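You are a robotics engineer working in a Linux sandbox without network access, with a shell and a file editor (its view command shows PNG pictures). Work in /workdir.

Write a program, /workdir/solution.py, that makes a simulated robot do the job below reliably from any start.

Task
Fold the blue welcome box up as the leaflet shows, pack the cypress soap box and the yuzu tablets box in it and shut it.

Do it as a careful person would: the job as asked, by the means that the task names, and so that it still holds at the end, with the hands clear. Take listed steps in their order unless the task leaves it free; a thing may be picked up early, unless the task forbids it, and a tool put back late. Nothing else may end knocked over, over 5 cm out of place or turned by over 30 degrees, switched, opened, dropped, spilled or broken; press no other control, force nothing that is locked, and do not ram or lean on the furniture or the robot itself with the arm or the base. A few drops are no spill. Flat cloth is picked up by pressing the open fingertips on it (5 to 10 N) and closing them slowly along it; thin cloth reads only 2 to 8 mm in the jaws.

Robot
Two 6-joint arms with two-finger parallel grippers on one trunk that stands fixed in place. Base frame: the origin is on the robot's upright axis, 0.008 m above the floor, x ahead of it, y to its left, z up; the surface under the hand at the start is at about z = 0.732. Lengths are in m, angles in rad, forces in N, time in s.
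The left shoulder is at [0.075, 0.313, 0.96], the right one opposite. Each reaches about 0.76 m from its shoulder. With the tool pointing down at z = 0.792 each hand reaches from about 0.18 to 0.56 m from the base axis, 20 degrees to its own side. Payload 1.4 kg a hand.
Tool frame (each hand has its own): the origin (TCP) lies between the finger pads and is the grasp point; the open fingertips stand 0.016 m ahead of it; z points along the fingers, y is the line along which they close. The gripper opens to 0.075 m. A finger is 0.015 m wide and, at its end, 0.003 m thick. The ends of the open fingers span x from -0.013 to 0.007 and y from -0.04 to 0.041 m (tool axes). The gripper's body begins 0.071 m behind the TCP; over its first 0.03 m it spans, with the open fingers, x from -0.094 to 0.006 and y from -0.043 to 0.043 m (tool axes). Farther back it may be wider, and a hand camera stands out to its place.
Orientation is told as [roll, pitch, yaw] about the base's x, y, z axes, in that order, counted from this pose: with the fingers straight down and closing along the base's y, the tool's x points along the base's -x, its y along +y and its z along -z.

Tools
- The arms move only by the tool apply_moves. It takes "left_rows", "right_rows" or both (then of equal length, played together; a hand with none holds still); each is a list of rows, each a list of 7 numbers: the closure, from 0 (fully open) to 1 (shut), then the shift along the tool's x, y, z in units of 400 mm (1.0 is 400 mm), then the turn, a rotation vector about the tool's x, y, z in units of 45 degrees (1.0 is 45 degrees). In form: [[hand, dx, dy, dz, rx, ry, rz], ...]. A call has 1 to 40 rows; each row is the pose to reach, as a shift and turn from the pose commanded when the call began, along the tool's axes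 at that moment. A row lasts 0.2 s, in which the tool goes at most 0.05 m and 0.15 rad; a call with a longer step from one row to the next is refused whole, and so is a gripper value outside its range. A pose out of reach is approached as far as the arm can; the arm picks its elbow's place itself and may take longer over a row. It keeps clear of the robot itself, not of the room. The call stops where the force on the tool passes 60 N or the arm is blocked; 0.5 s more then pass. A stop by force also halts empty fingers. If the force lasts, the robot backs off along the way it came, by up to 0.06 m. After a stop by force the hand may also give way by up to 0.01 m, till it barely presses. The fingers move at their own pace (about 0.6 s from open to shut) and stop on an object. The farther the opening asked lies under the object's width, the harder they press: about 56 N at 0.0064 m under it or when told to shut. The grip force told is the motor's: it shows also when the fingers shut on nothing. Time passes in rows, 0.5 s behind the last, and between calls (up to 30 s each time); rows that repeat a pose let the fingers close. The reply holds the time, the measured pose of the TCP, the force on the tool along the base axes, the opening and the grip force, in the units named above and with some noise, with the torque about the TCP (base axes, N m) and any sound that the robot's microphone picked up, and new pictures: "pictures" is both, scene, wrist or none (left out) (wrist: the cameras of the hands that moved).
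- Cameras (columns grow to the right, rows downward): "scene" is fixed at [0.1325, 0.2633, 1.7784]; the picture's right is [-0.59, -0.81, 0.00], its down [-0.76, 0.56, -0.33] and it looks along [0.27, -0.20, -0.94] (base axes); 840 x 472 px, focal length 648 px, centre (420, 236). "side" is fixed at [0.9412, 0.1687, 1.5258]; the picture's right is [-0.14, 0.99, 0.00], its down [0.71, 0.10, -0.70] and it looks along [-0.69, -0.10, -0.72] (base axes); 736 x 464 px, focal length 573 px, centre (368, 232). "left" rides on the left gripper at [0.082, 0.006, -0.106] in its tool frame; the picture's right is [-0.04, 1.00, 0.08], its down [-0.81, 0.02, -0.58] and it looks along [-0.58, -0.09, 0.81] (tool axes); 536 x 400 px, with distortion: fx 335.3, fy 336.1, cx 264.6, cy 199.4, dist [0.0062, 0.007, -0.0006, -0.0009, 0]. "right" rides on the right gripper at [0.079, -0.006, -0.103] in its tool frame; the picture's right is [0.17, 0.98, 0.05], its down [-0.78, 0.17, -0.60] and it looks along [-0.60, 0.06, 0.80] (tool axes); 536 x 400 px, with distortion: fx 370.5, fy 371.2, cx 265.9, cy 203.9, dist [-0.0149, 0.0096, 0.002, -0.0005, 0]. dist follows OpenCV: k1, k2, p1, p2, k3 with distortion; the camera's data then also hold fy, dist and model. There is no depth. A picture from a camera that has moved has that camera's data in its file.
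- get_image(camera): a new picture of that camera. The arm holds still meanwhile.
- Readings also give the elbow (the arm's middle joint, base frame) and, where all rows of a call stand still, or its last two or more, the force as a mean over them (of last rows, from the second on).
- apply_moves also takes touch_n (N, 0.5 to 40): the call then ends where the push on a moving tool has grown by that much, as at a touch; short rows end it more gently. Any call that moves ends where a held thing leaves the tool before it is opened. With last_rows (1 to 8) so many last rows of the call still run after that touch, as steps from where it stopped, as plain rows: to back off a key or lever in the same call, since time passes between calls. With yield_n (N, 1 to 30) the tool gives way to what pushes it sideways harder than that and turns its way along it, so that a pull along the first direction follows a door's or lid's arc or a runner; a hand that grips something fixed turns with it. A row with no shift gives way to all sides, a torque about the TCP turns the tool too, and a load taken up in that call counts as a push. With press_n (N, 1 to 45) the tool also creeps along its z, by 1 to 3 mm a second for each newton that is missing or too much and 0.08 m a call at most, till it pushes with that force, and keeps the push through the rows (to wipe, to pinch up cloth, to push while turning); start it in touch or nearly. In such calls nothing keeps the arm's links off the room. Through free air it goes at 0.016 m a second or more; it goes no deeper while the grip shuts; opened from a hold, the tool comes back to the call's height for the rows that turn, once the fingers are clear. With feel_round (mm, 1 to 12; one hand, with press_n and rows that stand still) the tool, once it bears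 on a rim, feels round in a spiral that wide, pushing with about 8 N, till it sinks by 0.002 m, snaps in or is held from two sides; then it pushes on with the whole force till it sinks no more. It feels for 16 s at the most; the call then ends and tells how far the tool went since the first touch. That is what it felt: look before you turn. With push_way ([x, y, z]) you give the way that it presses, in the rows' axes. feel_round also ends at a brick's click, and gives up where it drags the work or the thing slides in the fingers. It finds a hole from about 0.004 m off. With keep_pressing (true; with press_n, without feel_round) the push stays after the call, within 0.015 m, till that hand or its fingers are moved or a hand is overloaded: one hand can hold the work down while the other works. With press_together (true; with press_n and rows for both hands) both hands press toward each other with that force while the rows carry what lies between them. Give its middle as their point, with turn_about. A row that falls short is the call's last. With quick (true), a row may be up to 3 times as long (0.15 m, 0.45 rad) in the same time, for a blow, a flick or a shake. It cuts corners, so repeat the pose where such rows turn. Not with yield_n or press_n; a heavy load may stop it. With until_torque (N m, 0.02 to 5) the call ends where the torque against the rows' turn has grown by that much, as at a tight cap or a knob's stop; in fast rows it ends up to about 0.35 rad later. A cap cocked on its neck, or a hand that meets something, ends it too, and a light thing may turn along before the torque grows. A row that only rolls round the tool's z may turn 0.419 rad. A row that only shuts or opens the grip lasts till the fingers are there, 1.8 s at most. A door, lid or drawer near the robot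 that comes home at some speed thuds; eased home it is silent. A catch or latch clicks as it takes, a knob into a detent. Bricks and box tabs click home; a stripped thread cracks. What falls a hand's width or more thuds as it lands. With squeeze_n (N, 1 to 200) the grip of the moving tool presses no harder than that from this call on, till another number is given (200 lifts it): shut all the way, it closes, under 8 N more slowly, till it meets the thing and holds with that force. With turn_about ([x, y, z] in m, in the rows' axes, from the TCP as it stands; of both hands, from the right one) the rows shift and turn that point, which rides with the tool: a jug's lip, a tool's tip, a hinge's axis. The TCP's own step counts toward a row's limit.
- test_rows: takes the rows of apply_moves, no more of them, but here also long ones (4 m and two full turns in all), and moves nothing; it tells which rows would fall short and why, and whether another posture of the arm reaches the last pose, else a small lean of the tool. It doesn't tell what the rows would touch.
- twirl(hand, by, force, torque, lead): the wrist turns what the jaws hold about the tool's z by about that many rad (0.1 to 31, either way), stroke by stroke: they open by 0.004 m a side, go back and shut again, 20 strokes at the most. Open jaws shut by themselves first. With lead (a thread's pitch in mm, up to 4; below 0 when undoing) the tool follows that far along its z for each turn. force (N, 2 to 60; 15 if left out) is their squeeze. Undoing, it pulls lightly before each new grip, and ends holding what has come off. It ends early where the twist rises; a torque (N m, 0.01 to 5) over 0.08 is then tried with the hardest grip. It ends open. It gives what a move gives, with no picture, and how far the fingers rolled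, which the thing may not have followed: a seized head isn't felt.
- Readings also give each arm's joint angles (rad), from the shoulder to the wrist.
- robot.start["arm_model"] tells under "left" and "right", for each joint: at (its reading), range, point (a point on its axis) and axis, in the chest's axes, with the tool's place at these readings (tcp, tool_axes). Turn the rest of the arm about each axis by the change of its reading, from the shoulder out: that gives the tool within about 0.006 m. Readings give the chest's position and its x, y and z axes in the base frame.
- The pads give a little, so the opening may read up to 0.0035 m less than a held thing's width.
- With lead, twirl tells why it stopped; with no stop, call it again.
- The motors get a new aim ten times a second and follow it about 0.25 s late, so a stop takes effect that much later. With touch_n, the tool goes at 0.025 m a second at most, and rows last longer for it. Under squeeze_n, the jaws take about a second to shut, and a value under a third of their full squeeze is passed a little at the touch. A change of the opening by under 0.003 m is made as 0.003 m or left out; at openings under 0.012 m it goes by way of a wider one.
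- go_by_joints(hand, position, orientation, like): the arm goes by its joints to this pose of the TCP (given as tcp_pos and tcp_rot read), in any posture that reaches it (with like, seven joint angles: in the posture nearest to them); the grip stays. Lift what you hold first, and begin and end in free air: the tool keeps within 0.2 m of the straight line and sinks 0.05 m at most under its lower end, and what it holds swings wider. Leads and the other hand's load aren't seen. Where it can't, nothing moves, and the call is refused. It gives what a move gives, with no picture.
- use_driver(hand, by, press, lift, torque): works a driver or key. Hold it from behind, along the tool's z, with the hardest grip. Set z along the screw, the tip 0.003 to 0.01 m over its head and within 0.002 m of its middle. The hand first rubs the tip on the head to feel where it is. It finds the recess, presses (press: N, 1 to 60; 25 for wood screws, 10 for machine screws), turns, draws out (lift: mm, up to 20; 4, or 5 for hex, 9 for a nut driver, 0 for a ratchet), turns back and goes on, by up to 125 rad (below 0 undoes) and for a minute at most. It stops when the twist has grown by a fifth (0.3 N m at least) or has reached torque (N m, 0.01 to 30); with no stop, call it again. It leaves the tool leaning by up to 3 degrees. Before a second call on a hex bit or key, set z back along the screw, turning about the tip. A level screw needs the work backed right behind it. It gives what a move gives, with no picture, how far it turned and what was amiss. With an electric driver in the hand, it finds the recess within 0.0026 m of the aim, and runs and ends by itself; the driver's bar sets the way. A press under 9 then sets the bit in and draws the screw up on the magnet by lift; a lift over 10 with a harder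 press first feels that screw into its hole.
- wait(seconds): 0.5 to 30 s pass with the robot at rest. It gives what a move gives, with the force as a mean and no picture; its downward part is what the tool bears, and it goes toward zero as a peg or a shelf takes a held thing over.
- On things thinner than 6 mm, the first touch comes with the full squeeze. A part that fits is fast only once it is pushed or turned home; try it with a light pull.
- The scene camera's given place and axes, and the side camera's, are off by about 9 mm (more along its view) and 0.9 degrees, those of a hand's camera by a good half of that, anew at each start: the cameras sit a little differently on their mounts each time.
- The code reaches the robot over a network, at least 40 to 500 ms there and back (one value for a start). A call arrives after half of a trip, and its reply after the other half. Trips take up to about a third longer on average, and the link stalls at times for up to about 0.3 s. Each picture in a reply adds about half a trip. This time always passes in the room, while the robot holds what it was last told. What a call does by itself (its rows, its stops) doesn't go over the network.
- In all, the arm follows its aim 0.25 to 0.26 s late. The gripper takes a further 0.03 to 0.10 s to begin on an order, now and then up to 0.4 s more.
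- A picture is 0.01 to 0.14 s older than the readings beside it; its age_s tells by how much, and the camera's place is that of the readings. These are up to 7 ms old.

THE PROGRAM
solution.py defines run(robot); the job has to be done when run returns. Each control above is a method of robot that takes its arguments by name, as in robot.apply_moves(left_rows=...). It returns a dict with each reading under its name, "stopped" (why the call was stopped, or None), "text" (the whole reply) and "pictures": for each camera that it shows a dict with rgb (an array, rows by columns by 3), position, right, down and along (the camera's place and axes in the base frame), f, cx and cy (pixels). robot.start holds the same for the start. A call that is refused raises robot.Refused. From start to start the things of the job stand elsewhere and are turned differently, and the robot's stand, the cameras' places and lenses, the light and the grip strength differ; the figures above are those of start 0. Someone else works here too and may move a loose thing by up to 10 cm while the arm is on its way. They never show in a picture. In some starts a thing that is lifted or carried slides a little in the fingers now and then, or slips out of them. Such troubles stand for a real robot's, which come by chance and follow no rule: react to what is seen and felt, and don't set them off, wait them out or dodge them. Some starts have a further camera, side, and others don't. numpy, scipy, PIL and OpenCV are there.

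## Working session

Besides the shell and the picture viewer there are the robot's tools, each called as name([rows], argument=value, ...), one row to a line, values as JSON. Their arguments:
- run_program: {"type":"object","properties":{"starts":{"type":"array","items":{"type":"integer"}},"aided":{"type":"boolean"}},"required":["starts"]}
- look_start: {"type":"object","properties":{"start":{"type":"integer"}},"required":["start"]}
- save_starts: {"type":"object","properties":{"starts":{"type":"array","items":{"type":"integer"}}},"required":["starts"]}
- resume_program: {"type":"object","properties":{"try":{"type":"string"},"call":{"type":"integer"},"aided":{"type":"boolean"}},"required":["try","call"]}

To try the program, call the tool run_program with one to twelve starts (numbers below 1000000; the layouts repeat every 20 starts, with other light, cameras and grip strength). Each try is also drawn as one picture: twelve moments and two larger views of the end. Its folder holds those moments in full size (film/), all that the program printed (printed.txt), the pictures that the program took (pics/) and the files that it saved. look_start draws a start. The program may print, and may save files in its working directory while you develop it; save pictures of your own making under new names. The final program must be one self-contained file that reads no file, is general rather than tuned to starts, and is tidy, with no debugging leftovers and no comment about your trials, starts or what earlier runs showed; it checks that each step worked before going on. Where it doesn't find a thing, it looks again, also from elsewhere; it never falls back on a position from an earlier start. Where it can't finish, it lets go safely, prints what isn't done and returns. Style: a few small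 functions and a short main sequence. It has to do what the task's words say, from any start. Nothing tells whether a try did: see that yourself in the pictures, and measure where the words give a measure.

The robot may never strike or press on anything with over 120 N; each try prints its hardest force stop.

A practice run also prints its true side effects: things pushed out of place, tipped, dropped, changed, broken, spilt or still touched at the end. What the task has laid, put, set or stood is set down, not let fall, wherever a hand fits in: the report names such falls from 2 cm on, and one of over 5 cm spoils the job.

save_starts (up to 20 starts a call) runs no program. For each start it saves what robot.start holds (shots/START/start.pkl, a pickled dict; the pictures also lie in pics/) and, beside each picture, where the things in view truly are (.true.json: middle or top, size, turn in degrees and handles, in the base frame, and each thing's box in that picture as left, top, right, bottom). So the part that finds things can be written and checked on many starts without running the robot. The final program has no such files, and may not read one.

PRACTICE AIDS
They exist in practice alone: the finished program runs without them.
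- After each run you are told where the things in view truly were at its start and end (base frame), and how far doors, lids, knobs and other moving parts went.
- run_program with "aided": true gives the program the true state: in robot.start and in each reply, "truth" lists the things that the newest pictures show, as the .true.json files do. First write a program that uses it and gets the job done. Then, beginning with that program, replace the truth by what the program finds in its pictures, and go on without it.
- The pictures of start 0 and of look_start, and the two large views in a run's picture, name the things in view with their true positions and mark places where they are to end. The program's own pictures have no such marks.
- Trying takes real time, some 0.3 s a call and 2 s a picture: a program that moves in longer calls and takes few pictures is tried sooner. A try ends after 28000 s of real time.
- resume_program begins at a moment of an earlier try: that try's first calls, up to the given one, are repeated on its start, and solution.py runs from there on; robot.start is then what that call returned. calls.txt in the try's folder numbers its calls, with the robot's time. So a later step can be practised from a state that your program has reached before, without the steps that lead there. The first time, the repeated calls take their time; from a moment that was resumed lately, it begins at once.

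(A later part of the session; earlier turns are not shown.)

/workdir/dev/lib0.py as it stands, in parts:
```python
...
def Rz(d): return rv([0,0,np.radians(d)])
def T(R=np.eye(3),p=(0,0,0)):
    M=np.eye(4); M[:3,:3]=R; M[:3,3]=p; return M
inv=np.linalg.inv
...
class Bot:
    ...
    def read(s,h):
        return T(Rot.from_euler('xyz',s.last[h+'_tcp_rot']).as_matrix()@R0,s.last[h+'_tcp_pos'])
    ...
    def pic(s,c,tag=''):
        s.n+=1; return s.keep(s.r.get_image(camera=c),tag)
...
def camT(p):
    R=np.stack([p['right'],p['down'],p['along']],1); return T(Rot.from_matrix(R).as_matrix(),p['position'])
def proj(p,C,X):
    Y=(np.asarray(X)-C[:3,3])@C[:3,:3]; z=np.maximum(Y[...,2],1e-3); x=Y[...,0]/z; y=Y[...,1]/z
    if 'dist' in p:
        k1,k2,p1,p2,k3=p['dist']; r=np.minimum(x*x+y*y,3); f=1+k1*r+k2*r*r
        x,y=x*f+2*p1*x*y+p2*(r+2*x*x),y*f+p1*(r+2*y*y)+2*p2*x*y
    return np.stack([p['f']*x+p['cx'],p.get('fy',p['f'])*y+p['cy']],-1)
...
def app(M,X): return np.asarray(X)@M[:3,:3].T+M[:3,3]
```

View /workdir/v/m.png

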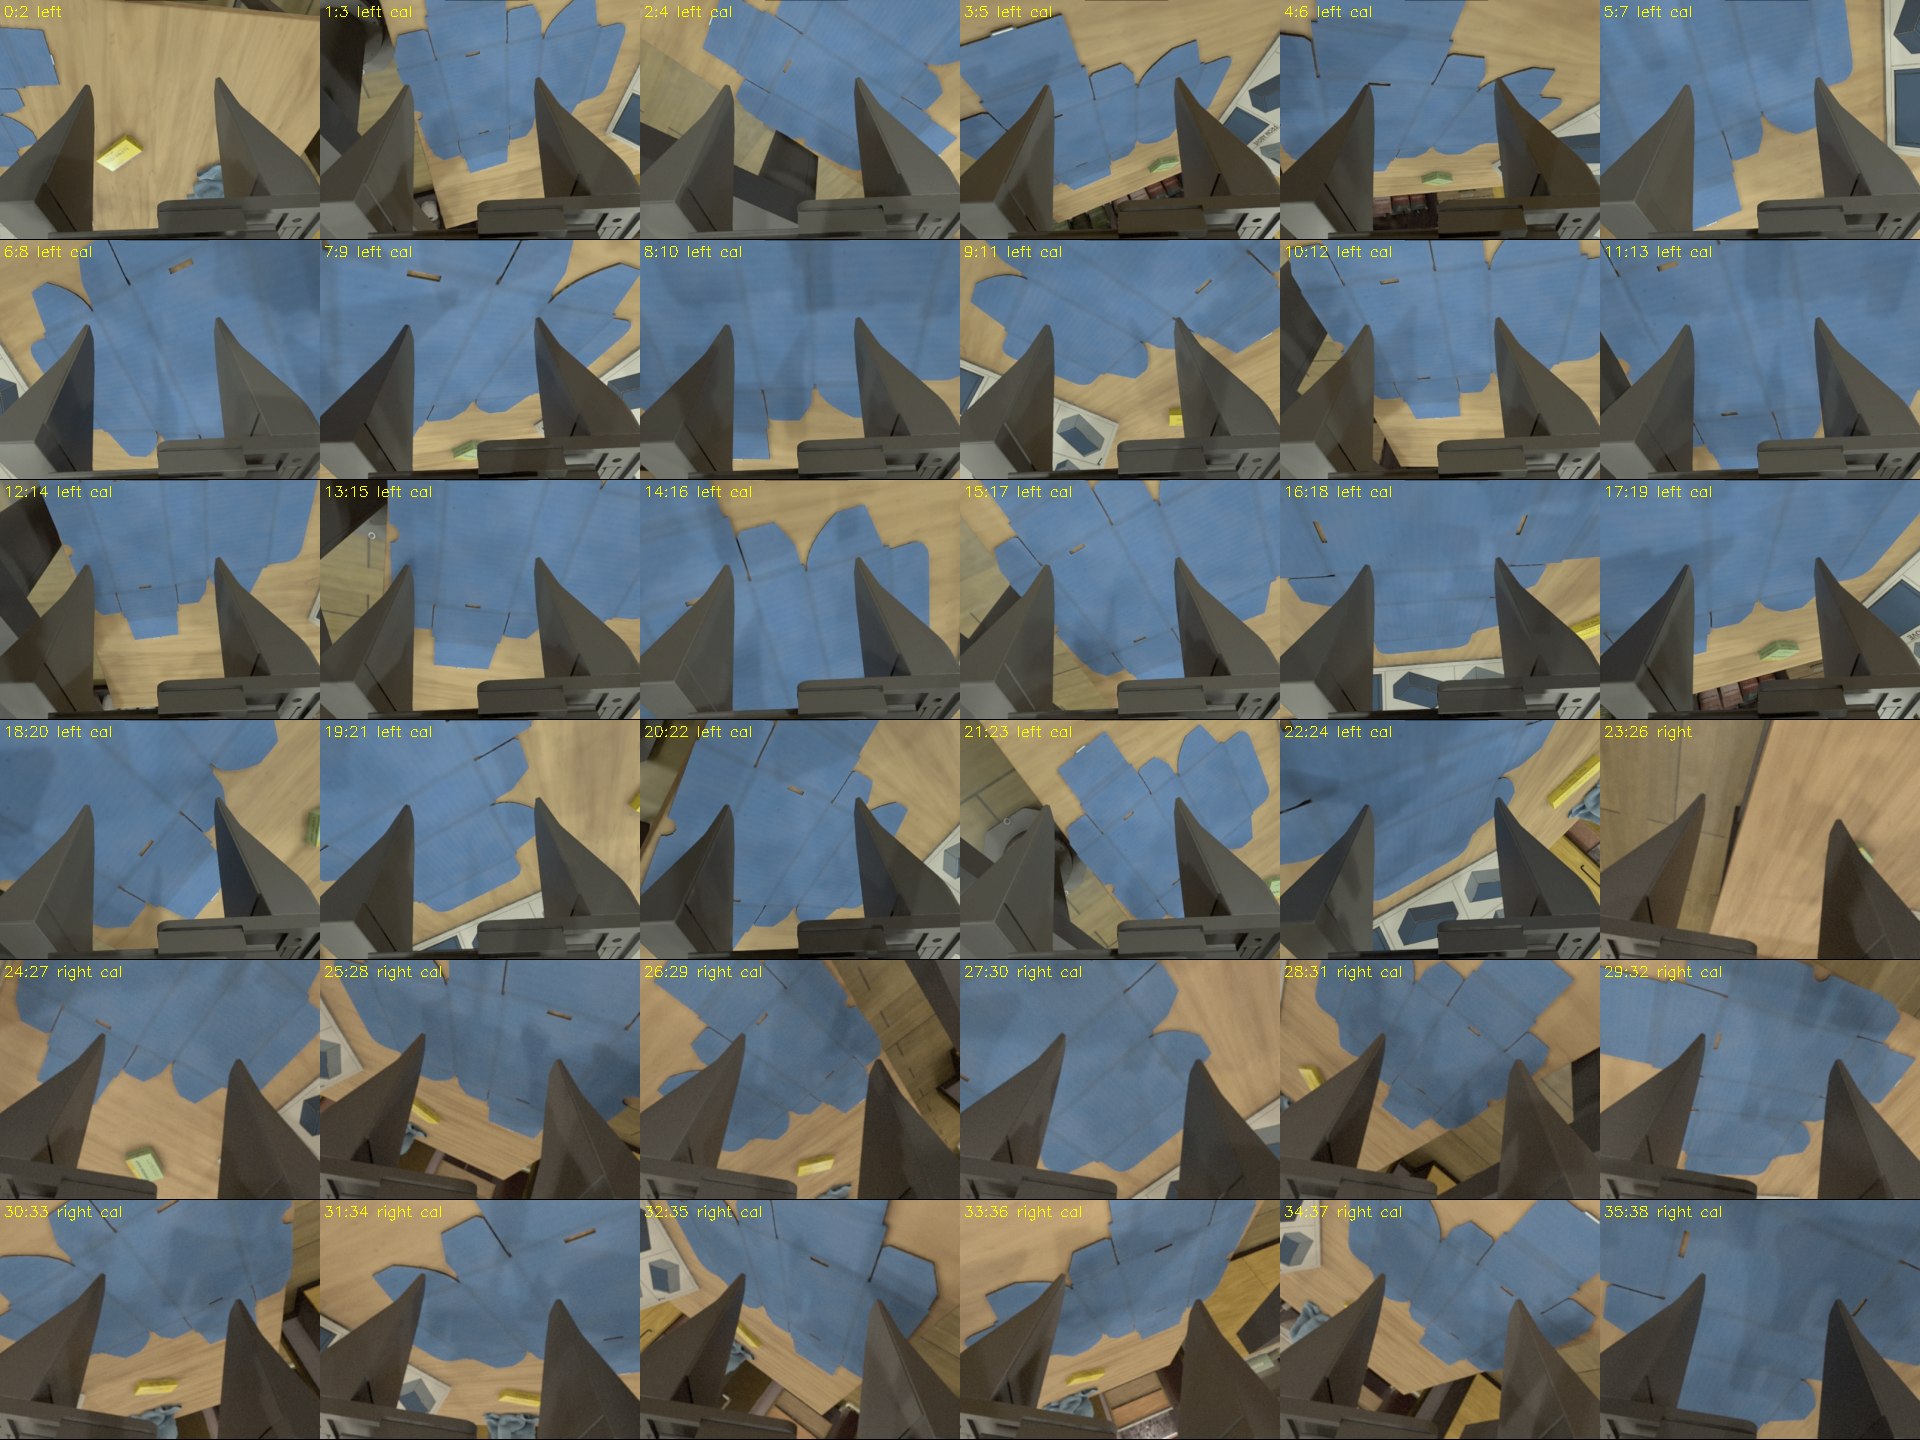

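```bash
cd /workdir; cat > dev/t.py <<'E'
exec(open('/workdir/dev/lib0.py').read())
import json
O=[]
s=4
for i,c in((7,'scene'),(7,'side'),(15,'scene'),(8,'scene'),(11,'scene'),(2,'side'),(6,'side'),(9,'scene'),(19,'side'),(18,'side')):
    p=pickle.load(open(f'/workdir/shots/{i}/start.pkl','rb'))['pictures'][c]
    t=[t for t in json.load(open(f'/workdir/shots/{i}/pics/000_{c}.true.json'))['things'] if t['name']=='blue welcome box'][0]
    B=T(Rz(t['yaw']+90),t['centre'])
    y,x=np.meshgrid(np.arange(240,-240,-1/s),np.arange(290,-130,-1/s))
    uv=proj(p,camT(p),app(B,np.stack([x,y,0*x+1.5],-1)/1000)).astype(np.float32)
    im=cv2.remap(p['rgb'][:,:,::-1],uv[...,0],uv[...,1],cv2.INTER_CUBIC).astype(np.float32)
    m=np.clip((im[...,0]-im[...,2])/(im[...,0]+im[...,2]+5)*3,-1,1)
    O.append((im,m))
Ws=[]
for im,m in O:
    W=np.eye(3,dtype=np.float32)
    for g in(81,21,5): _,W=cv2.findTransformECC(O[0][1],m,W,cv2.MOTION_HOMOGRAPHY,(3,25,1e-5),None,g)
    Ws.append(W)
Wm=np.mean(Ws,0); A=0
for (im,m),W in zip(O,Ws):
    A=A+cv2.warpPerspective(im/im.mean(),W@inv(Wm),im.shape[1::-1],flags=cv2.INTER_LINEAR|cv2.WARP_INVERSE_MAP,borderMode=cv2.BORDER_REPLICATE)
A=A/len(O)*120; A=np.clip(A+2*(A-cv2.GaussianBlur(A,(0,0),8)),0,255).astype(np.uint8)
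for k in range(-240,240,10):
    for j in range(-130,290,10): cv2.circle(A,((240-k)*s,(290-j)*s),3 if k%50==0 and j%50==0 else 1,(0,0,255) if k==0 or j==0 else (0,255,255),-1)
cv2.imwrite('/workdir/v/m.png',A)
E
python3 dev/t.py
```

```text
(no output)
```

View /workdir/v/m.png

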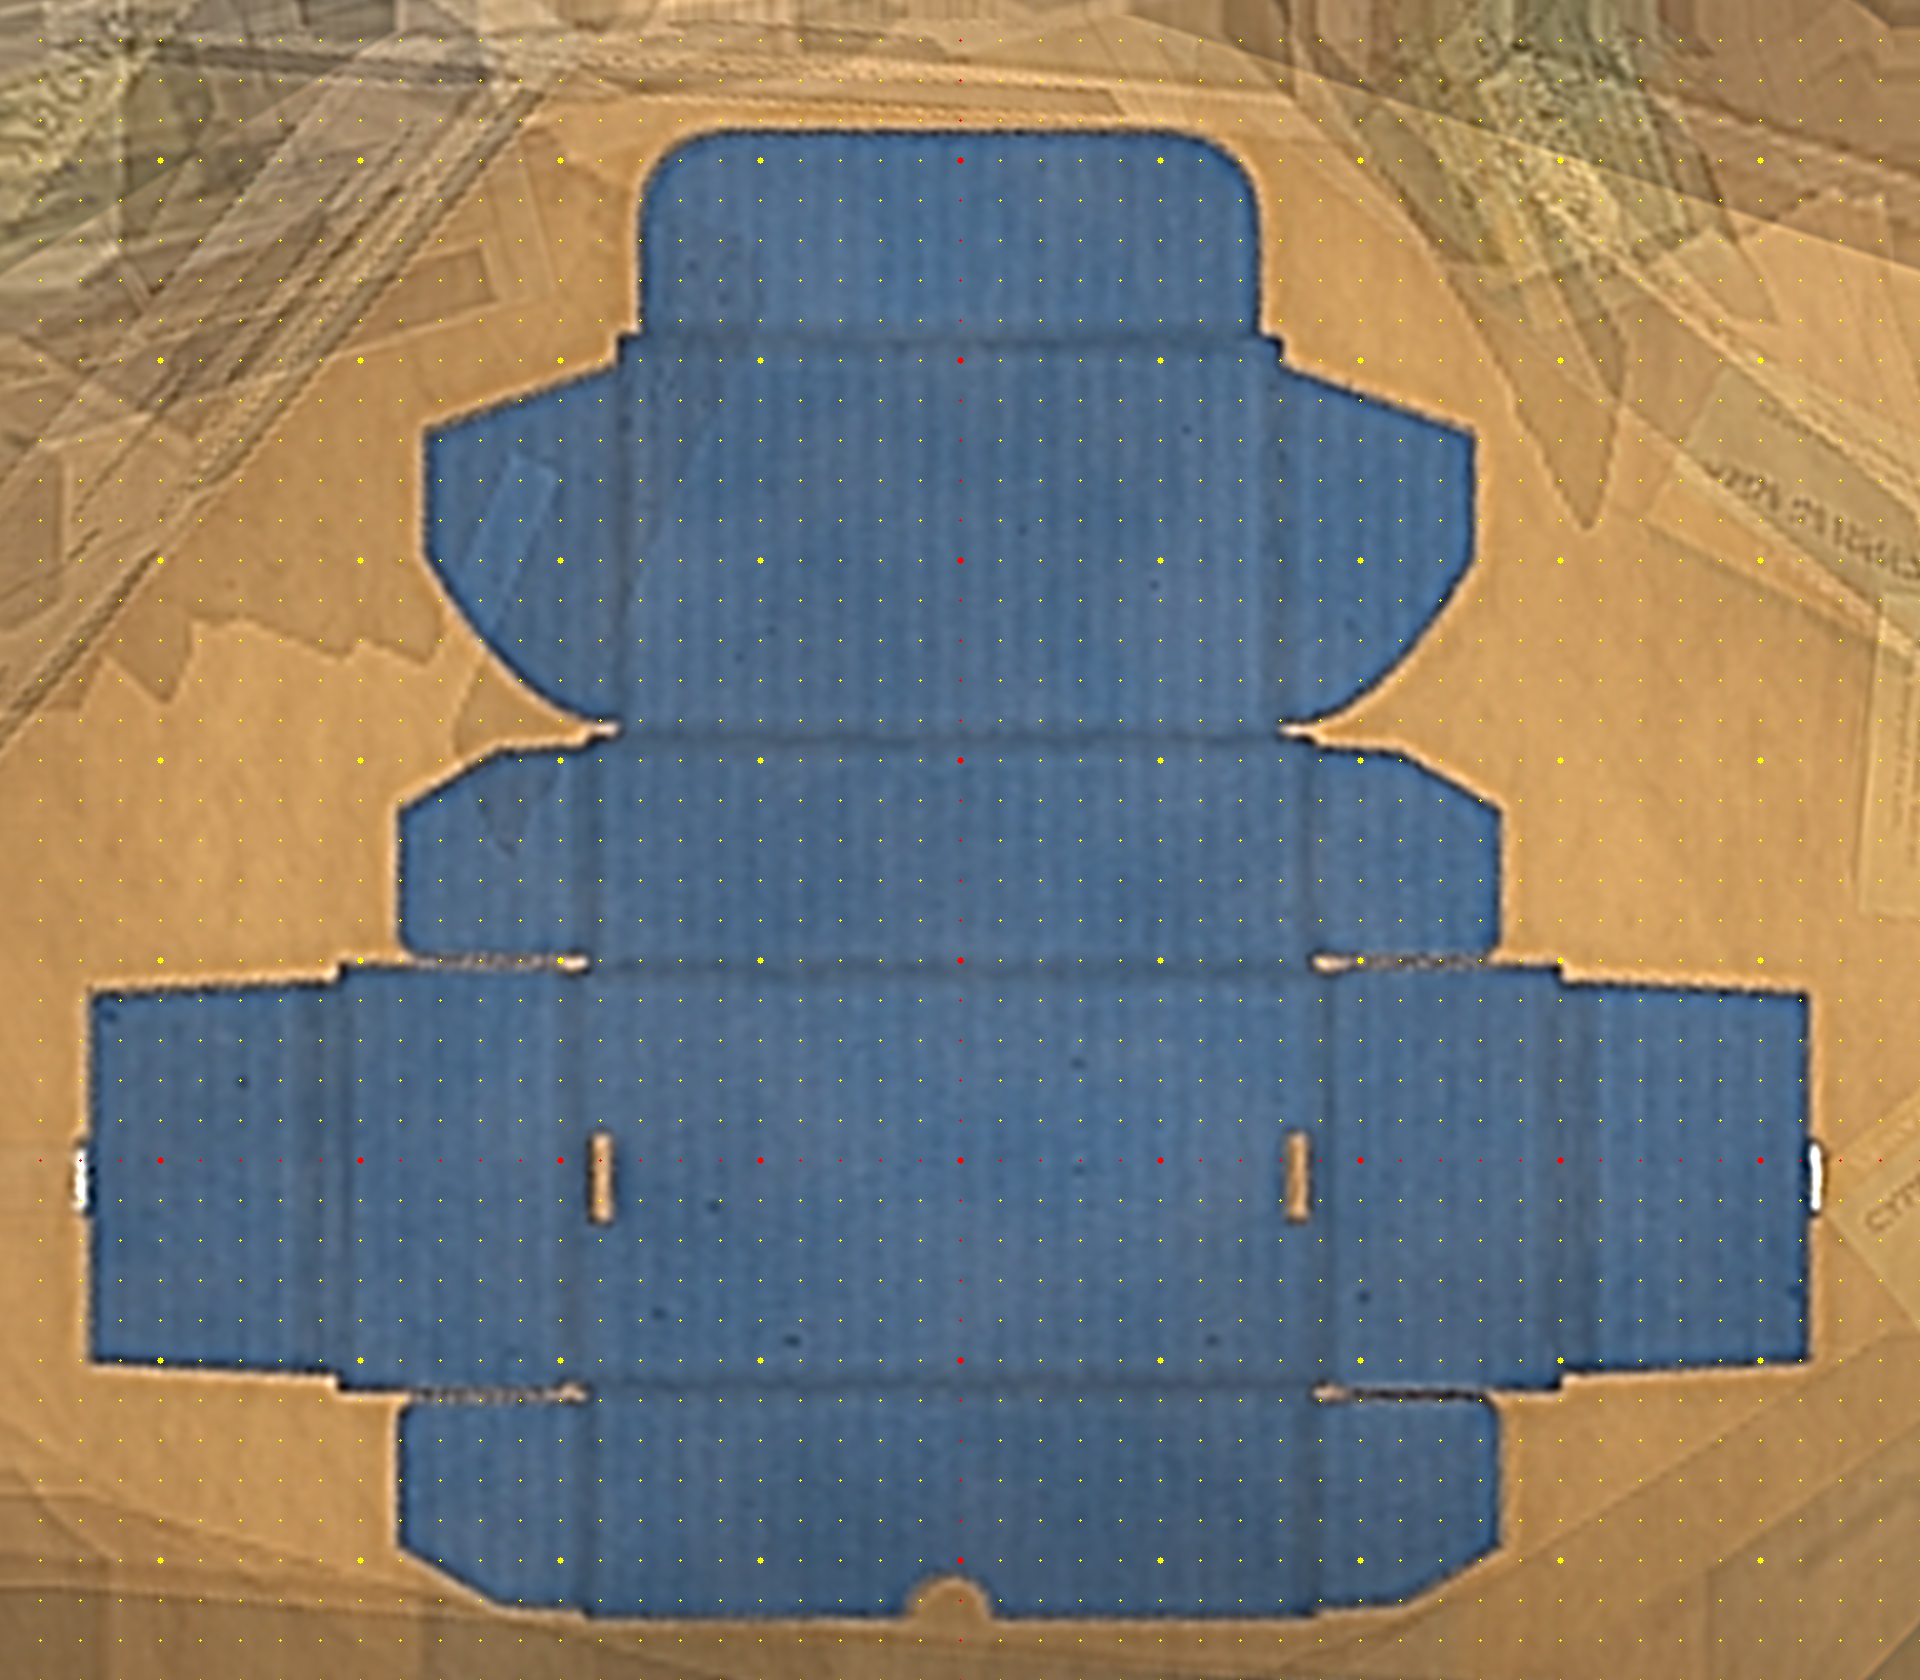

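```bash
cd /workdir; cat > dev/t.py <<'E'
exec(open('/workdir/dev/lib0.py').read())
L=pickle.load(open('/workdir/runs/005_start9/log.pkl','rb'));M=pickle.load(open('/workdir/runs/005_start18/log.pkl','rb'))
a=L[5]['pictures']['left']['rgb'][20:220,0:480]; b=M[36]['pictures']['right']['rgb'][0:200,20:500]
cv2.imwrite('/workdir/v/m.png',cv2.resize(np.vstack([a,b])[:,:,::-1],None,fx=3,fy=3,interpolation=cv2.INTER_CUBIC))
E
python3 dev/t.py
```

```text
(no output)
```

View /workdir/v/m.png

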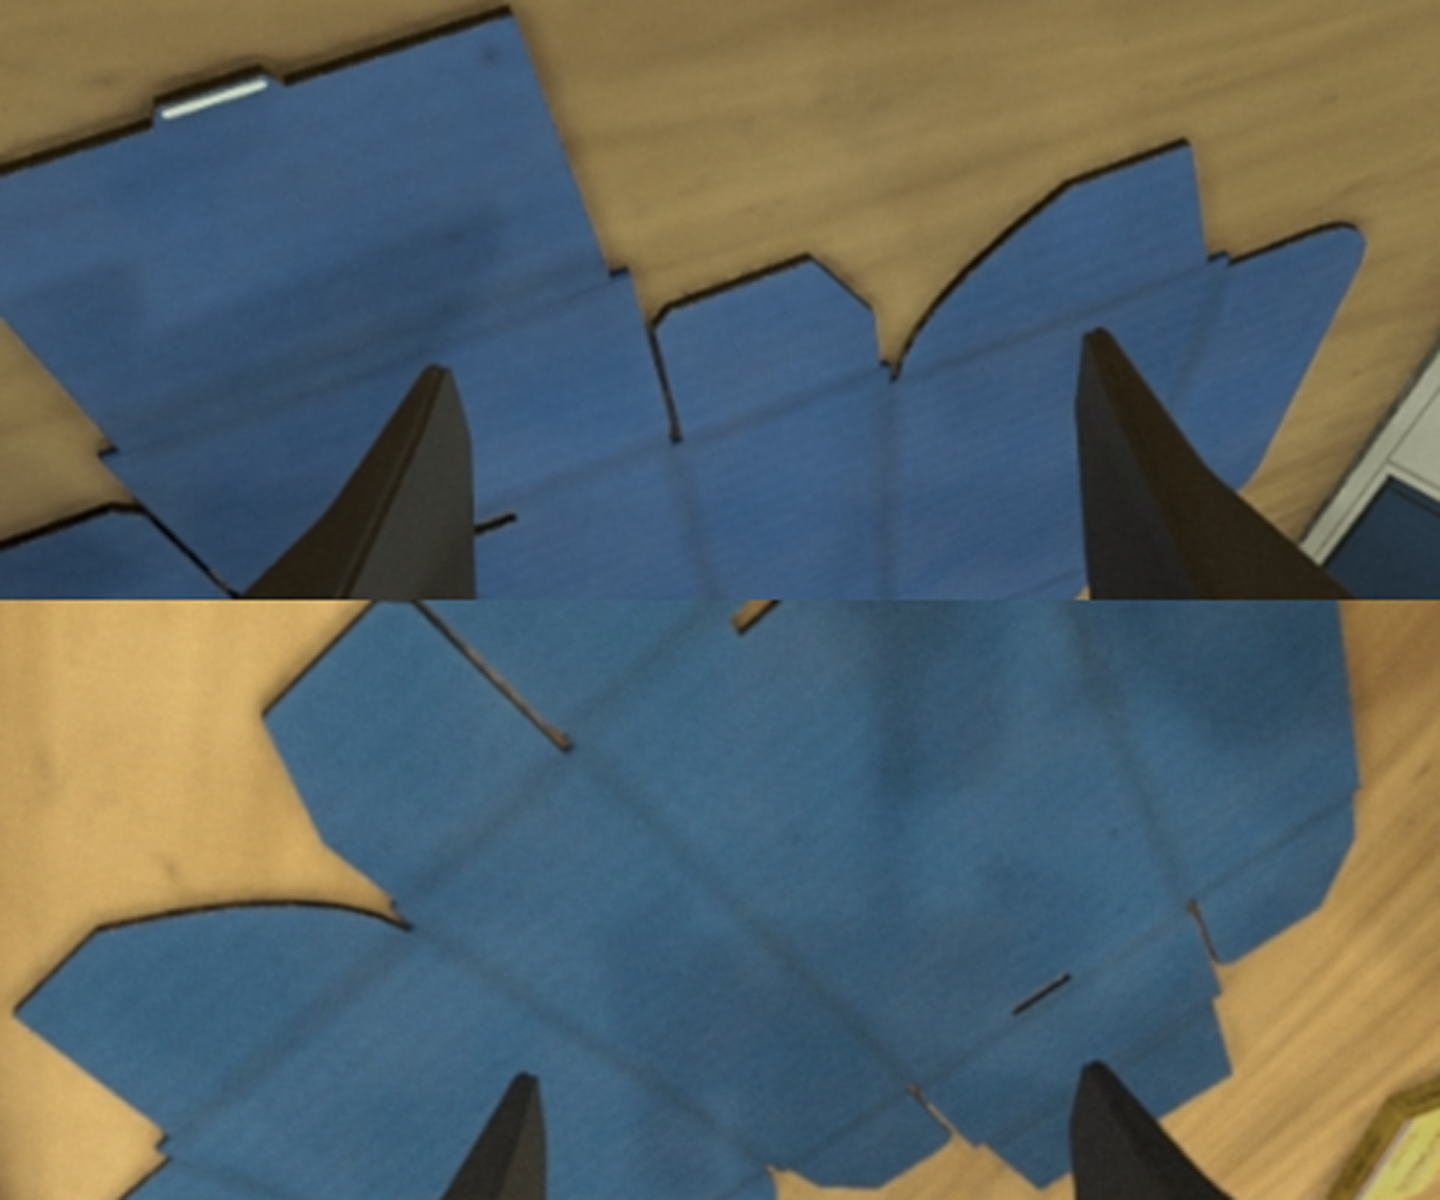

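```bash
cd /workdir; cat > dev/geo.py <<'E'
import cv2
import numpy as np
from scipy.spatial.transform import Rotation

inv, norm = np.linalg.inv, np.linalg.norm
HANDS = ('left', 'right')
SIDE = {'left': 1, 'right': -1}
DOWN = np.diag([-1., 1., -1.])


def turn(axis, deg):
    x, y, z = axis
    k = np.array([[0, -z, y], [z, 0, -x], [-y, x, 0]], float)
    a = np.radians(deg)
    return np.eye(3) + np.sin(a) * k + (1 - np.cos(a)) * k @ k


def rx(deg):
    return turn((1, 0, 0), deg)


def ry(deg):
    return turn((0, 1, 0), deg)


def rz(deg):
    return turn((0, 0, 1), deg)


def from_vec(v):
    n = norm(v)
    return turn(np.asarray(v) / n, n) if n > 1e-12 else np.eye(3)


def to_vec(r):
    return Rotation.from_matrix(r).as_rotvec(degrees=True)


def pose(r=np.eye(3), p=(0, 0, 0)):
    m = np.eye(4)
    m[:3, :3], m[:3, 3] = r, p
    return m


def nudge(v):
    """The pose for a shift v[:3] and a rotation vector v[3:]."""
    return pose(from_vec(v[3:6]), v[:3])


def about(point, axis, deg):
    r = turn(axis, deg)
    return pose(r, point - r @ point)


def carry(m, points):
    return np.asarray(points, float) @ m[:3, :3].T + m[:3, 3]


def between(a, b, s):
    return pose(a[:3, :3] @ from_vec(s * to_vec(a[:3, :3].T @ b[:3, :3])), a[:3, 3] * (1 - s) + b[:3, 3] * s)


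def gap(a, b):
    """The distance and the angle between two poses."""
    return norm(a[:3, 3] - b[:3, 3]), norm(to_vec(a[:3, :3].T @ b[:3, :3]))


def read_pose(reply, hand):
    r = Rotation.from_euler('xyz', reply[hand + '_tcp_rot']).as_matrix()
    return pose(r @ DOWN, 1000 * np.array(reply[hand + '_tcp_pos']))


def camera_pose(pic):
    r = Rotation.from_matrix(np.stack([pic['right'], pic['down'], pic['along']], 1)).as_matrix()
    return pose(r, 1000 * np.array(pic['position']))


def project(pic, cam, points):
    p = (np.asarray(points, float) - cam[:3, 3]) @ cam[:3, :3]
    z = np.maximum(p[..., 2], 1.)
    x, y = p[..., 0] / z, p[..., 1] / z
    k1, k2, p1, p2 = pic.get('dist', np.zeros(5))[:4]
    r = np.minimum(x * x + y * y, 2.)
    f, near = 1 + k1 * r + k2 * r * r, r < 2
    x, y = (x * f + near * (2 * p1 * x * y + p2 * (r + 2 * x * x)),
            y * f + near * (p1 * (r + 2 * y * y) + 2 * p2 * x * y))
    return np.stack([pic['f'] * x + pic['cx'] - .5, pic.get('fy', pic['f']) * y + pic['cy'] - .5], -1)


def sample(image, uv):
    uv = np.clip(uv, -1e4, 1e4).astype(np.float32)
    return cv2.remap(image, uv[..., 0], uv[..., 1], cv2.INTER_LINEAR)


class Chain:
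    """An arm's kinematics."""
    USED = [0, 1, 3, 4, 5, 6]

    def __init__(self, start, hand):
        m, chest = start['arm_model'][hand], np.array(start['chest position'])
        self.at, self.range = (np.degrees(m[k])[self.USED] for k in ('at', 'range'))
        self.points = 1000 * (np.array(m['point'])[self.USED] + chest)
        self.axes = np.array([a / norm(a) for a in np.array(m['axis'])[self.USED]])
        self.tool = pose(Rotation.from_matrix(np.array(m['tool_axes']).T).as_matrix(), 1000 * (m['tcp'] + chest))

    def links(self, q):
        m, out = np.eye(4), []
        for point, axis, deg in zip(self.points, self.axes, q - self.at):
            m = m @ about(point, axis, deg)
            out.append(m)
        return np.array(out)

    def forward(self, q):
        return self.links(q)[-1] @ self.tool

    def joints(self, q):
        """The tool's pose, and a point and the axis of each joint."""
        ms = self.links(q)
        return (ms[-1] @ self.tool, np.einsum('nij,nj->ni', ms[:, :3, :3], self.points) + ms[:, :3, 3],
                np.einsum('nij,nj->ni', ms[:, :3, :3], self.axes))

    def inverse(self, goal, q):
        """The joint angles near q for a pose, and by how much they miss it."""
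        for _ in range(30):
            m, points, axes = self.joints(q)
            miss = np.r_[goal[:3, 3] - m[:3, 3], 3 * to_vec(goal[:3, :3] @ m[:3, :3].T)]
            if norm(miss) < .02:
                break
            j = np.vstack([np.radians(np.cross(axes, m[:3, 3] - points)).T, 3 * axes.T])
            step = np.linalg.solve(j.T @ j + 1e-3 * np.eye(6), j.T @ miss)
            q = np.clip(q + step * min(1, 25 / np.abs(step).max()), *self.range.T)
        return q, norm(miss)


def read_joints(chain, reply, hand):
    return chain.inverse(read_pose(reply, hand), np.degrees(reply[hand + '_joint angles'])[Chain.USED])[0]
E
cat > dev/boxm.py <<'E'

CARD = 3.


def blank_panels():
    """name: (parent, hinge point, hinge axis, outline, which sides of the outline are cut edges)."""
    def mirrored(half):
        return half + [(x, -y) for x, y in half[::-1]]

    corner = [(237 + 24 * np.sin(a), 53.3 + 24 * np.cos(a)) for a in np.radians([0, 22.5, 45, 67.5, 90])]
    out = {'floor': (None, (0, 0), (0, 0, 1), mirrored([(-51.5, 93.2), (51.5, 93.2)]), []),
           'front': ('floor', (-51.5, 0), (0, 1, 0),
                     mirrored([(-109.3, 11), (-109.3, 90), (-51.5, 90)]), [0, 4]),
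           'back': ('floor', (51.5, 0), (0, -1, 0), mirrored([(51.5, 90), (109.5, 90)]), []),
           'lid': ('back', (109.5, 0), (0, -1, 0), mirrored([(109.5, 82.2), (209, 82.2)]), []),
           'tuck': ('lid', (209, 0), (0, -1, 0), mirrored([(209, 77.3)] + corner), range(11))}
    ear = [(54.8, 90), (54.8, 134.7), (57.8, 137.7), (92.2, 137.7), (106.5, 113.2), (108.2, 90)]
    wing = [(112.3, 82.2), (118.2, 99.8), (128, 112.2), (140, 122), (155, 131.2), (185.5, 131.2), (202, 82.2)]
    for hand, s in SIDE.items():
        for name, parent, y, outline, cut in (
                ('front ear', 'front', 90, [(-x, y) for x, y in ear], [2, 3, 4]),
                ('back ear', 'back', 90, ear, [2, 3, 4]),
                ('wing', 'lid', 82.2, wing, range(6)),
                ('outer', 'floor', 93.2, [(-52.8, 93.2), (-52.8, 151.4), (52.8, 151.4), (52.8, 93.2)], []),
                ('top', hand + ' outer', 151.4, [(-49, 151.4), (-49, 158.1), (49, 158.1), (49, 151.4)], []),
                ('inner', hand + ' top', 158.1,
                 [(-48.8, 158.1), (-46, 214.5), (-11, 214.5), (11, 214.5), (46, 214.5), (48.8, 158.1)], [0, 1, 3, 4])):
            out[f'{hand} {name}'] = (parent, (0, s * y), (s, 0, 0), [(x, s * v) for x, v in outline], cut)
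    return {k: (parent, np.r_[at, 0.], axis, np.c_[outline, np.zeros(len(outline))], cut)
            for k, (parent, at, axis, outline, cut) in out.items()}


PANELS = blank_panels()


def panel_poses(folds):
    out = {None: np.eye(4)}
    for name, (parent, at, axis, _, _) in PANELS.items():
        out[name] = out[parent] @ about(at, axis, folds.get(name, 0.))
    return out


def edge_points():
    """Points along the cut edges, their outward normals and their panels' numbers."""
    rows = []
    for n, (_, _, _, outline, cut) in enumerate(PANELS.values()):
        for i in cut:
            a, b = outline[i], outline[(i + 1) % len(outline)]
            out = np.cross(b - a, (0, 0, 1)) / norm(b - a)
            out *= np.sign(out @ (a - outline.mean(0)))
            count = max(1, int(norm(b - a) / 4))
            rows += [np.r_[a + (b - a) * (k + 1) / (count + 1), out, n, i] for k in range(count)]
    for s in (1, -1):
        rows += [np.r_[x, s * y, 0, 0, s * o, 0, 0, o] for x in (-7, -2.5, 2.5, 7) for y, o in ((84.3, 1), (89.3, -1))]
        rows += [np.r_[11 * o, s * 86.8, 0, -o, 0, 0, 0, 2] for o in (1, -1)]
    rows = np.array(rows)
    return rows[:, :3], rows[:, 3:6], rows[:, 6].astype(int), rows[:, 7].astype(int)


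EDGE, EDGE_OUT, EDGE_PANEL, EDGE_ID = edge_points()
E
cat > dev/fit0.py <<'E'
import pickle,sys
exec(open('/workdir/dev/geo.py').read()); exec(open('/workdir/dev/boxm.py').read())
np.set_printoptions(precision=2,suppress=True,linewidth=170)
def maps(pic):
    f=pic['rgb'].astype(np.float32); D=f[...,2]-f[...,0]; g=cv2.GaussianBlur(f,(0,0),.8)
    return D,(g[...,2]-g[...,0])/(g.sum(2)+30)
def find_edges(pic,cam,P,N,reach):
    D,c=pic['m']; uv=project(pic,cam,P); t=np.cross(N,[0,0,1]); tt=project(pic,cam,P+t)-uv; n=tt[:,::-1]*[1,-1]; n/=norm(n,axis=1)[:,None]+1e-9
    n*=np.sign(((project(pic,cam,P+N)-uv)*n).sum(1))[:,None]
    s=np.arange(-reach-4,reach+4.01,.5); L=uv[:,None]+s[None,:,None]*n[:,None]
    tg=n[:,None,::-1]*[1,-1]
    d=(sample(D,L)+sample(D,L+tg)+sample(D,L-tg))/3; cc=sample(c,L)
    g=d[:,6:-10]-d[:,10:-6]; ok=(cc[:,3:-13]>.1)&(np.minimum(cc[:,13:-3],cc[:,16:])<-.07)
    k=np.argmax((g*ok)[:,1:-1],1)+1; i=np.arange(len(k)); a,b,e=g[i,k-1],g[i,k],g[i,k+1]
    good=ok[i,k]&(b>=a)&(b>=e)&(b>8)
    off=s[8:-8][k]+.25*(a-e)/np.minimum(a-2*b+e,-1e-3)
    H,W=D.shape; m=uv+off[:,None]*n; good&=(m[:,0]>5)&(m[:,0]<W-6)&(m[:,1]>5)&(m[:,1]<H-6)
    return good,m,n
G=np.stack(np.meshgrid(np.arange(-125,280,5.),np.arange(-240,240,5.),[1.5]),-1).reshape(-1,3)
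INS=np.array([max(cv2.pointPolygonTest(v[3][:,:2].astype(np.float32),(float(g[0]),float(g[1])),True) for v in PANELS.values()) for g in G])
G=G[INS>-25]; INS=np.where(INS[INS>-25]>=0,1,-1)
def fit(pic,cam):
    pic['m']=maps(pic); c=pic['m'][1]; c=((c>.1)*1.-(c<-.1)).astype(np.float32)
    for step,rg in((1.5,9),(.5,1.5)):
        best=[]
        for a in np.arange(-rg,rg+.1,step):
            for b in np.arange(-rg,rg+.1,step):
                for r in (-2*step,0,2*step):
                    C=cam@nudge([0,0,0,a,b,r]); best.append(((sample(c,project(pic,C,G)[None])[0]*INS).sum(),C))
        cam=max(best,key=lambda x:x[0])[1]
    P=EDGE+[0,0,1.5]
    for reach in(16,12,8,5,3,2,2):
        good,m,n=find_edges(pic,cam,P,EDGE_OUT,reach)
        f=lambda x:((project(pic,cam@nudge(x),P[good])-m[good])*n[good]).sum(1)
        for _ in range(3):
            r=f(np.zeros(6)); J=np.stack([(f(e*.01)-r)/.01 for e in np.eye(6)],1); w=1/(1+(r/(reach/4))**2)
            H=J.T@(J*w[:,None])+np.eye(6)*.02; cam=cam@nudge(-np.linalg.solve(H,J.T@(w*r)))
    return cam,H,good,m,n,r
if __name__=='__main__':
  out=[]
  for run in sys.argv[1:]:
    L=pickle.load(open(f'/workdir/runs/{run}/log.pkl','rb'))
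    t=[t for t in L[0]['truth'] if t['name']=='blue welcome box'][0]; B=pose(rz(t['yaw']+90),1000*np.array(t['centre']))
    for i,e in enumerate(L):
        if e['tag']!='cal': continue
        for h,p in e['pictures'].items():
            c0=inv(B)@camera_pose(p); cam,H,good,m,n,r=fit(p,c0); d=inv(c0)@cam
            out.append(dict(run=run,i=i,h=h,cam=cam,H=H,good=good,m=m,n=n,r=r,pic={k:v for k,v in p.items() if k not in('rgb','m')},e={k:v for k,v in e.items() if k!='pictures'},B=B,start={k:v for k,v in L[0].items() if k!='pictures'}))
            if i%3==0: print(run,i,h,good.sum(),np.round(np.median(abs(r)),2),d[:3,3],to_vec(d[:3,:3]))
  pickle.dump(out,open('/workdir/dev/cal.pkl','wb'))
E
python3 dev/fit0.py 005_start9 005_start18
```

```text
005_start9 3 left 240 0.16 [ 3.   -2.81 -6.32] [ 1.64 -2.56 -2.08]
005_start9 6 left 182 0.19 [ 0.67 -0.84 -7.49] [ 2.1  -1.31 -1.97]
005_start9 9 left 137 0.22 [ 7.49 -1.96 -8.82] [ 3.22 -1.53 -0.3 ]
005_start9 12 left 135 0.16 [ 4.88  0.61 -8.84] [ 1.67 -2.49 -2.14]
005_start9 15 left 101 0.11 [  9.12   0.61 -10.08] [ 3.09 -1.15 -0.33]
005_start9 18 left 118 0.13 [6.14 2.64 1.79] [0.92 1.7  3.1 ]
005_start9 21 left 99 0.15 [ 8.28  3.79 -2.79] [ 2.32 -0.22  1.85]
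005_start9 24 left 98 0.12 [4.03 1.83 6.  ] [0.16 0.93 3.53]
005_start9 27 right 149 0.17 [ 6.65  3.64 11.08] [-0.31 -3.6   0.22]
005_start9 30 right 100 0.13 [ 1.57  8.88 10.05] [ 0.92 -3.74  0.35]
005_start9 33 right 171 0.18 [ 0.02 -0.78 -4.55] [ 2.46 -0.81  2.72]
005_start9 36 right 188 0.14 [ 3.66  2.01 -2.87] [ 1.03 -0.84  3.32]
005_start9 39 right 217 0.14 [ 3.04 -8.66 -5.2 ] [1.7  0.5  2.23]
005_start9 42 right 172 0.15 [-0.54 -2.68 -2.79] [ 2.64 -0.88  2.29]
005_start9 45 right 170 0.16 [ 1.41 -6.52 -1.77] [1.93 0.42 2.56]
005_start9 48 right 204 0.2 [-0.96  2.29  0.53] [ 2.57 -2.21  1.13]
005_start18 3 left 265 0.16 [ -2.93 -13.1  -11.06] [-0.92 -0.96 -4.05]
005_start18 6 left 151 0.13 [ 0.18 -0.44  8.53] [-0.95  4.28  2.  ]
005_start18 9 left 206 0.24 [ -8.32  10.89 -10.35] [ 2.1   3.93 -2.46]
005_start18 12 left 217 0.2 [ -1.6  -12.61 -12.63] [-1.06 -0.67 -4.28]
005_start18 15 left 113 0.22 [ -1.94 -18.34  -6.41] [-0.53 -1.95 -2.59]
005_start18 18 left 137 0.12 [10.78  0.49 -4.27] [3.   2.9  0.35]
005_start18 21 left 109 0.13 [ -7.17 -23.11  -6.57] [-1.48 -3.08 -3.15]
005_start18 24 left 282 0.19 [ -4.71 -14.75  -3.91] [-1.99 -1.72 -2.7 ]
005_start18 27 right 133 0.11 [ -2.03  -3.03 -12.37] [-2.04  1.03  1.98]
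005_start18 30 right 225 0.17 [ -0.27 -10.27  -4.76] [-2.93 -0.25  0.2 ]
005_start18 33 right 175 0.11 [  3.99  -9.98 -10.3 ] [-0.93  0.51  4.39]
005_start18 36 right 214 0.16 [ 0.66 -7.76 -6.  ] [-2.67 -0.49 -0.09]
005_start18 39 right 207 0.12 [  2.28   2.88 -10.71] [-1.17 -2.93 -0.58]
005_start18 42 right 151 0.2 [ 1.18  6.45 -4.69] [ 0.72 -2.84 -0.74]
005_start18 45 right 122 0.13 [ 2.42 -9.28 -4.65] [-2.25 -0.16  1.4 ]
005_start18 48 right 222 0.16 [ -8.39  -6.91 -10.88] [-1.25  2.03  1.25]
```

```bash
cd /workdir; cat > dev/t.py <<'E'
__name__='x'
exec(open('/workdir/dev/fit0.py').read())
from scipy.optimize import least_squares
D=pickle.load(open('/workdir/dev/cal.pkl','rb'))
from collections import defaultdict
A=defaultdict(list); names=list(PANELS)
for d in D:
    P=EDGE+[0,0,1.5]; g=d['good']; sc=((project(d['pic'],d['cam'],P+EDGE_OUT)-project(d['pic'],d['cam'],P))*d['n']).sum(1)[g]
    for r,a,b in zip(-d['r']/sc,EDGE_PANEL[g],EDGE_ID[g]): A[names[a],int(b)].append(r)
print({k:round(float(np.median(v)),2) for k,v in sorted(A.items())})
def grav(K,q):
    ms=K.links(q); M,P,Ax=K.joints(q)
    coms=[P[1],(P[1]+P[2])/2,(P[2]+P[3])/2,(P[3]+P[4])/2,P[5],carry(M,[-44,0,-85])]; mass=[.1,1.47,.98,.47,.4,.65]
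    return np.array([sum(mass[k]*np.cross((coms[k]-P[j])/1000,[0,0,-9.81])@Ax[j] for k in range(j,6)) for j in range(6)])
for run in('005_start9','005_start18'):
  for h in HANDS:
    S=[d for d in D if d['run']==run and d['h']==h and np.median(abs(d['r']))<.3 and d['good'].sum()>70]
    K=Chain(S[0]['start'],h); C=inv(read_pose(S[0]['e'],h))@camera_pose(S[0]['pic'])
    for d in S:
        d['q']=read_joints(K,d['e'],h); d['g']=grav(K,d['q']); cm=d['e']['cmd'][h].copy(); cm[:3,3]*=1000; d['lag']=K.inverse(cm,d['q'])[0]-d['q']
    def res(x,mode):
        o=[]
        for d in S:
            q=d['q']+x[:6]
            if 'g' in mode: q=q+x[18:24]*d['g']
            if 's' in mode: q=q+x[24:30]*(d['q']-K.at)/57
            if 'b' in mode: q=q+x[30:36]*np.tanh(d['g']/.05)
            if 'l' in mode: q=q+x[36:42]*np.tanh(d['lag']/.1)
            if 'c' in mode: q=q+x[42:48]*np.sin(np.radians(d['q']))+x[48:54]*np.cos(np.radians(d['q']))
            M=inv(d['B']@nudge(x[6:12]))@K.forward(q); Mt=d['cam']@inv(C@nudge(x[12:18])); e=inv(M)@Mt
            o.append(np.r_[e[:3,3],3*to_vec(e[:3,:3])])
        return np.r_[np.ravel(o),x[:6]*.1,x[6:9]*.2,x[9:12]*1,x[12:15]*.1,x[15:18]*.5,x[18:]*.1]
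    for mode in('','g','gs','gb','gl','gbl','gblc'):
        s=least_squares(res,np.zeros(54),args=(mode,),loss='soft_l1',max_nfev=12); r=s.fun[:6*len(S)].reshape(-1,6)
        print(run,h,len(S),mode,r.std(0)/[1,1,1,3,3,3])
        if mode in('gbl',): print(s.x.reshape(-1,6)[[0,1,2,3,5,6]])
E
python3 dev/t.py
```

```text
{('floor', -1): 0.23, ('floor', 1): 0.34, ('floor', 2): 0.32, ('front', 0): 0.14, ('front', 4): 0.14, ('left back ear', 2): -0.02, ('left back ear', 3): -0.43, ('left back ear', 4): -0.4, ('left front ear', 2): 0.12, ('left front ear', 3): -0.42, ('left front ear', 4): -0.52, ('left inner', 0): -0.05, ('left inner', 1): 0.23, ('left inner', 3): 0.13, ('left inner', 4): 0.03, ('left wing', 0): 0.75, ('left wing', 1): 0.12, ('left wing', 2): -0.17, ('left wing', 3): -0.01, ('left wing', 4): -0.08, ('left wing', 5): 0.37, ('right back ear', 2): -0.02, ('right back ear', 3): -0.27, ('right back ear', 4): -0.22, ('right front ear', 2): 0.04, ('right front ear', 3): -0.42, ('right front ear', 4): -0.45, ('right inner', 0): -0.02, ('right inner', 1): 0.07, ('right inner', 3): 0.05, ('right inner', 4): 0.09, ('right wing', 0): 0.85, ('right wing', 1): 0.27, ('right wing', 2): -0.14, ('right wing', 3): 0.0, ('right wing', 4): -0.12, ('right wing', 5): 0.34, ('tuck', 0): 0.06, ('tuck', 1): 0.46, ('tuck', 2): 0.67, ('tuck', 3): 0.62, ('tuck', 4): 0.15, ('tuck', 5): -0.09, ('tuck', 6): 0.16, ('tuck', 7): 0.65, ('tuck', 8): 0.7, ('tuck', 9): 0.43, ('tuck', 10): 0.07}
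005_start9 left 20  [0.87 0.91 0.76 0.25 0.34 0.25]
005_start9 left 20 g [1.18 1.18 0.93 0.28 0.4  0.27]
005_start9 left 20 gs [0.84 0.73 0.7  0.2  0.33 0.22]
005_start9 left 20 gb [0.87 0.83 0.72 0.18 0.33 0.24]
005_start9 left 20 gl [0.93 0.81 0.69 0.18 0.36 0.24]
005_start9 left 20 gbl [0.86 0.81 0.71 0.18 0.34 0.23]
[[ -0.14  -0.19   0.49   2.96   0.7   -0.75]
 [-18.62   1.81  -0.42  -0.29   0.88  -0.3 ]
 [ -1.14   0.45  -5.86  -0.37  -0.28  -0.26]
 [ -0.     0.07  -0.05   0.56   0.34   0.05]
 [  0.    -0.19   0.49   0.03  -0.01   0.92]
 [ -0.01  -0.02   0.04   0.04   0.05   0.1 ]]
005_start9 left 20 gblc [0.76 0.68 0.71 0.2  0.34 0.2 ]
005_start9 right 22  [0.77 0.58 0.74 0.18 0.16 0.24]
005_start9 right 22 g [0.77 0.59 0.69 0.15 0.18 0.2 ]
005_start9 right 22 gs [0.79 0.69 0.66 0.18 0.24 0.22]
005_start9 right 22 gb [0.71 0.66 0.69 0.15 0.16 0.19]
005_start9 right 22 gl [0.64 0.62 0.64 0.15 0.16 0.18]
005_start9 right 22 gbl [0.57 0.66 0.62 0.14 0.14 0.16]
[[-1.24  0.04  0.81  1.39 -0.88  2.64]
 [-5.48 -0.43 -1.57  0.28  0.98 -1.67]
 [ 1.62  0.83  1.36  0.25  0.01 -0.07]
 [ 0.    0.03 -0.12  0.32 -0.58 -0.1 ]
 [-0.    0.04  0.81  0.14  0.16 -2.1 ]
 [-0.09  0.02  0.05  0.03  0.01 -0.06]]
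005_start9 right 22 gblc [0.63 0.56 0.49 0.14 0.13 0.14]
005_start18 left 22  [0.71 0.69 0.63 0.19 0.15 0.19]
005_start18 left 22 g [0.65 0.64 0.51 0.17 0.15 0.18]
005_start18 left 22 gs [0.63 0.64 0.46 0.17 0.13 0.14]
005_start18 left 22 gb [0.62 0.63 0.48 0.18 0.13 0.17]
005_start18 left 22 gl [0.87 0.79 0.62 0.19 0.22 0.18]
005_start18 left 22 gbl [0.59 0.61 0.48 0.18 0.12 0.15]
[[ -1.98   0.3    0.49   3.01  -2.22   1.84]
 [-11.31  -0.69  -1.97  -0.76   1.22   1.52]
 [  0.4   -1.62  -9.51  -0.59   0.32   0.05]
 [  0.     0.04  -0.12   0.35   0.26  -0.1 ]
 [ -0.     0.3    0.49   0.19   0.02  -2.04]
 [ -0.05   0.01   0.    -0.01  -0.02   0.07]]
005_start18 left 22 gblc [1.07 0.72 0.61 0.22 0.27 0.17]
005_start18 right 22  [0.7  0.57 0.62 0.2  0.22 0.23]
005_start18 right 22 g [0.65 0.66 0.57 0.15 0.18 0.18]
005_start18 right 22 gs [0.69 0.65 0.56 0.15 0.18 0.15]
005_start18 right 22 gb [0.6  0.59 0.53 0.13 0.17 0.17]
005_start18 right 22 gl [0.65 0.58 0.53 0.17 0.2  0.19]
005_start18 right 22 gbl [0.64 0.59 0.52 0.15 0.19 0.18]
[[ 0.49  0.16  0.15 -3.26 -0.74  0.05]
 [ 5.2   7.47 -4.31 -0.08  0.72  0.72]
 [-1.69 -1.9  -7.09  0.11 -0.73  1.35]
 [-0.    0.03 -0.05 -0.01  1.39 -0.01]
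 [ 0.    0.16  0.15  0.2  -0.02 -0.24]
 [-0.08  0.05  0.02  0.05 -0.01  0.02]]
005_start18 right 22 gblc [0.56 0.62 0.5  0.15 0.16 0.15]
```

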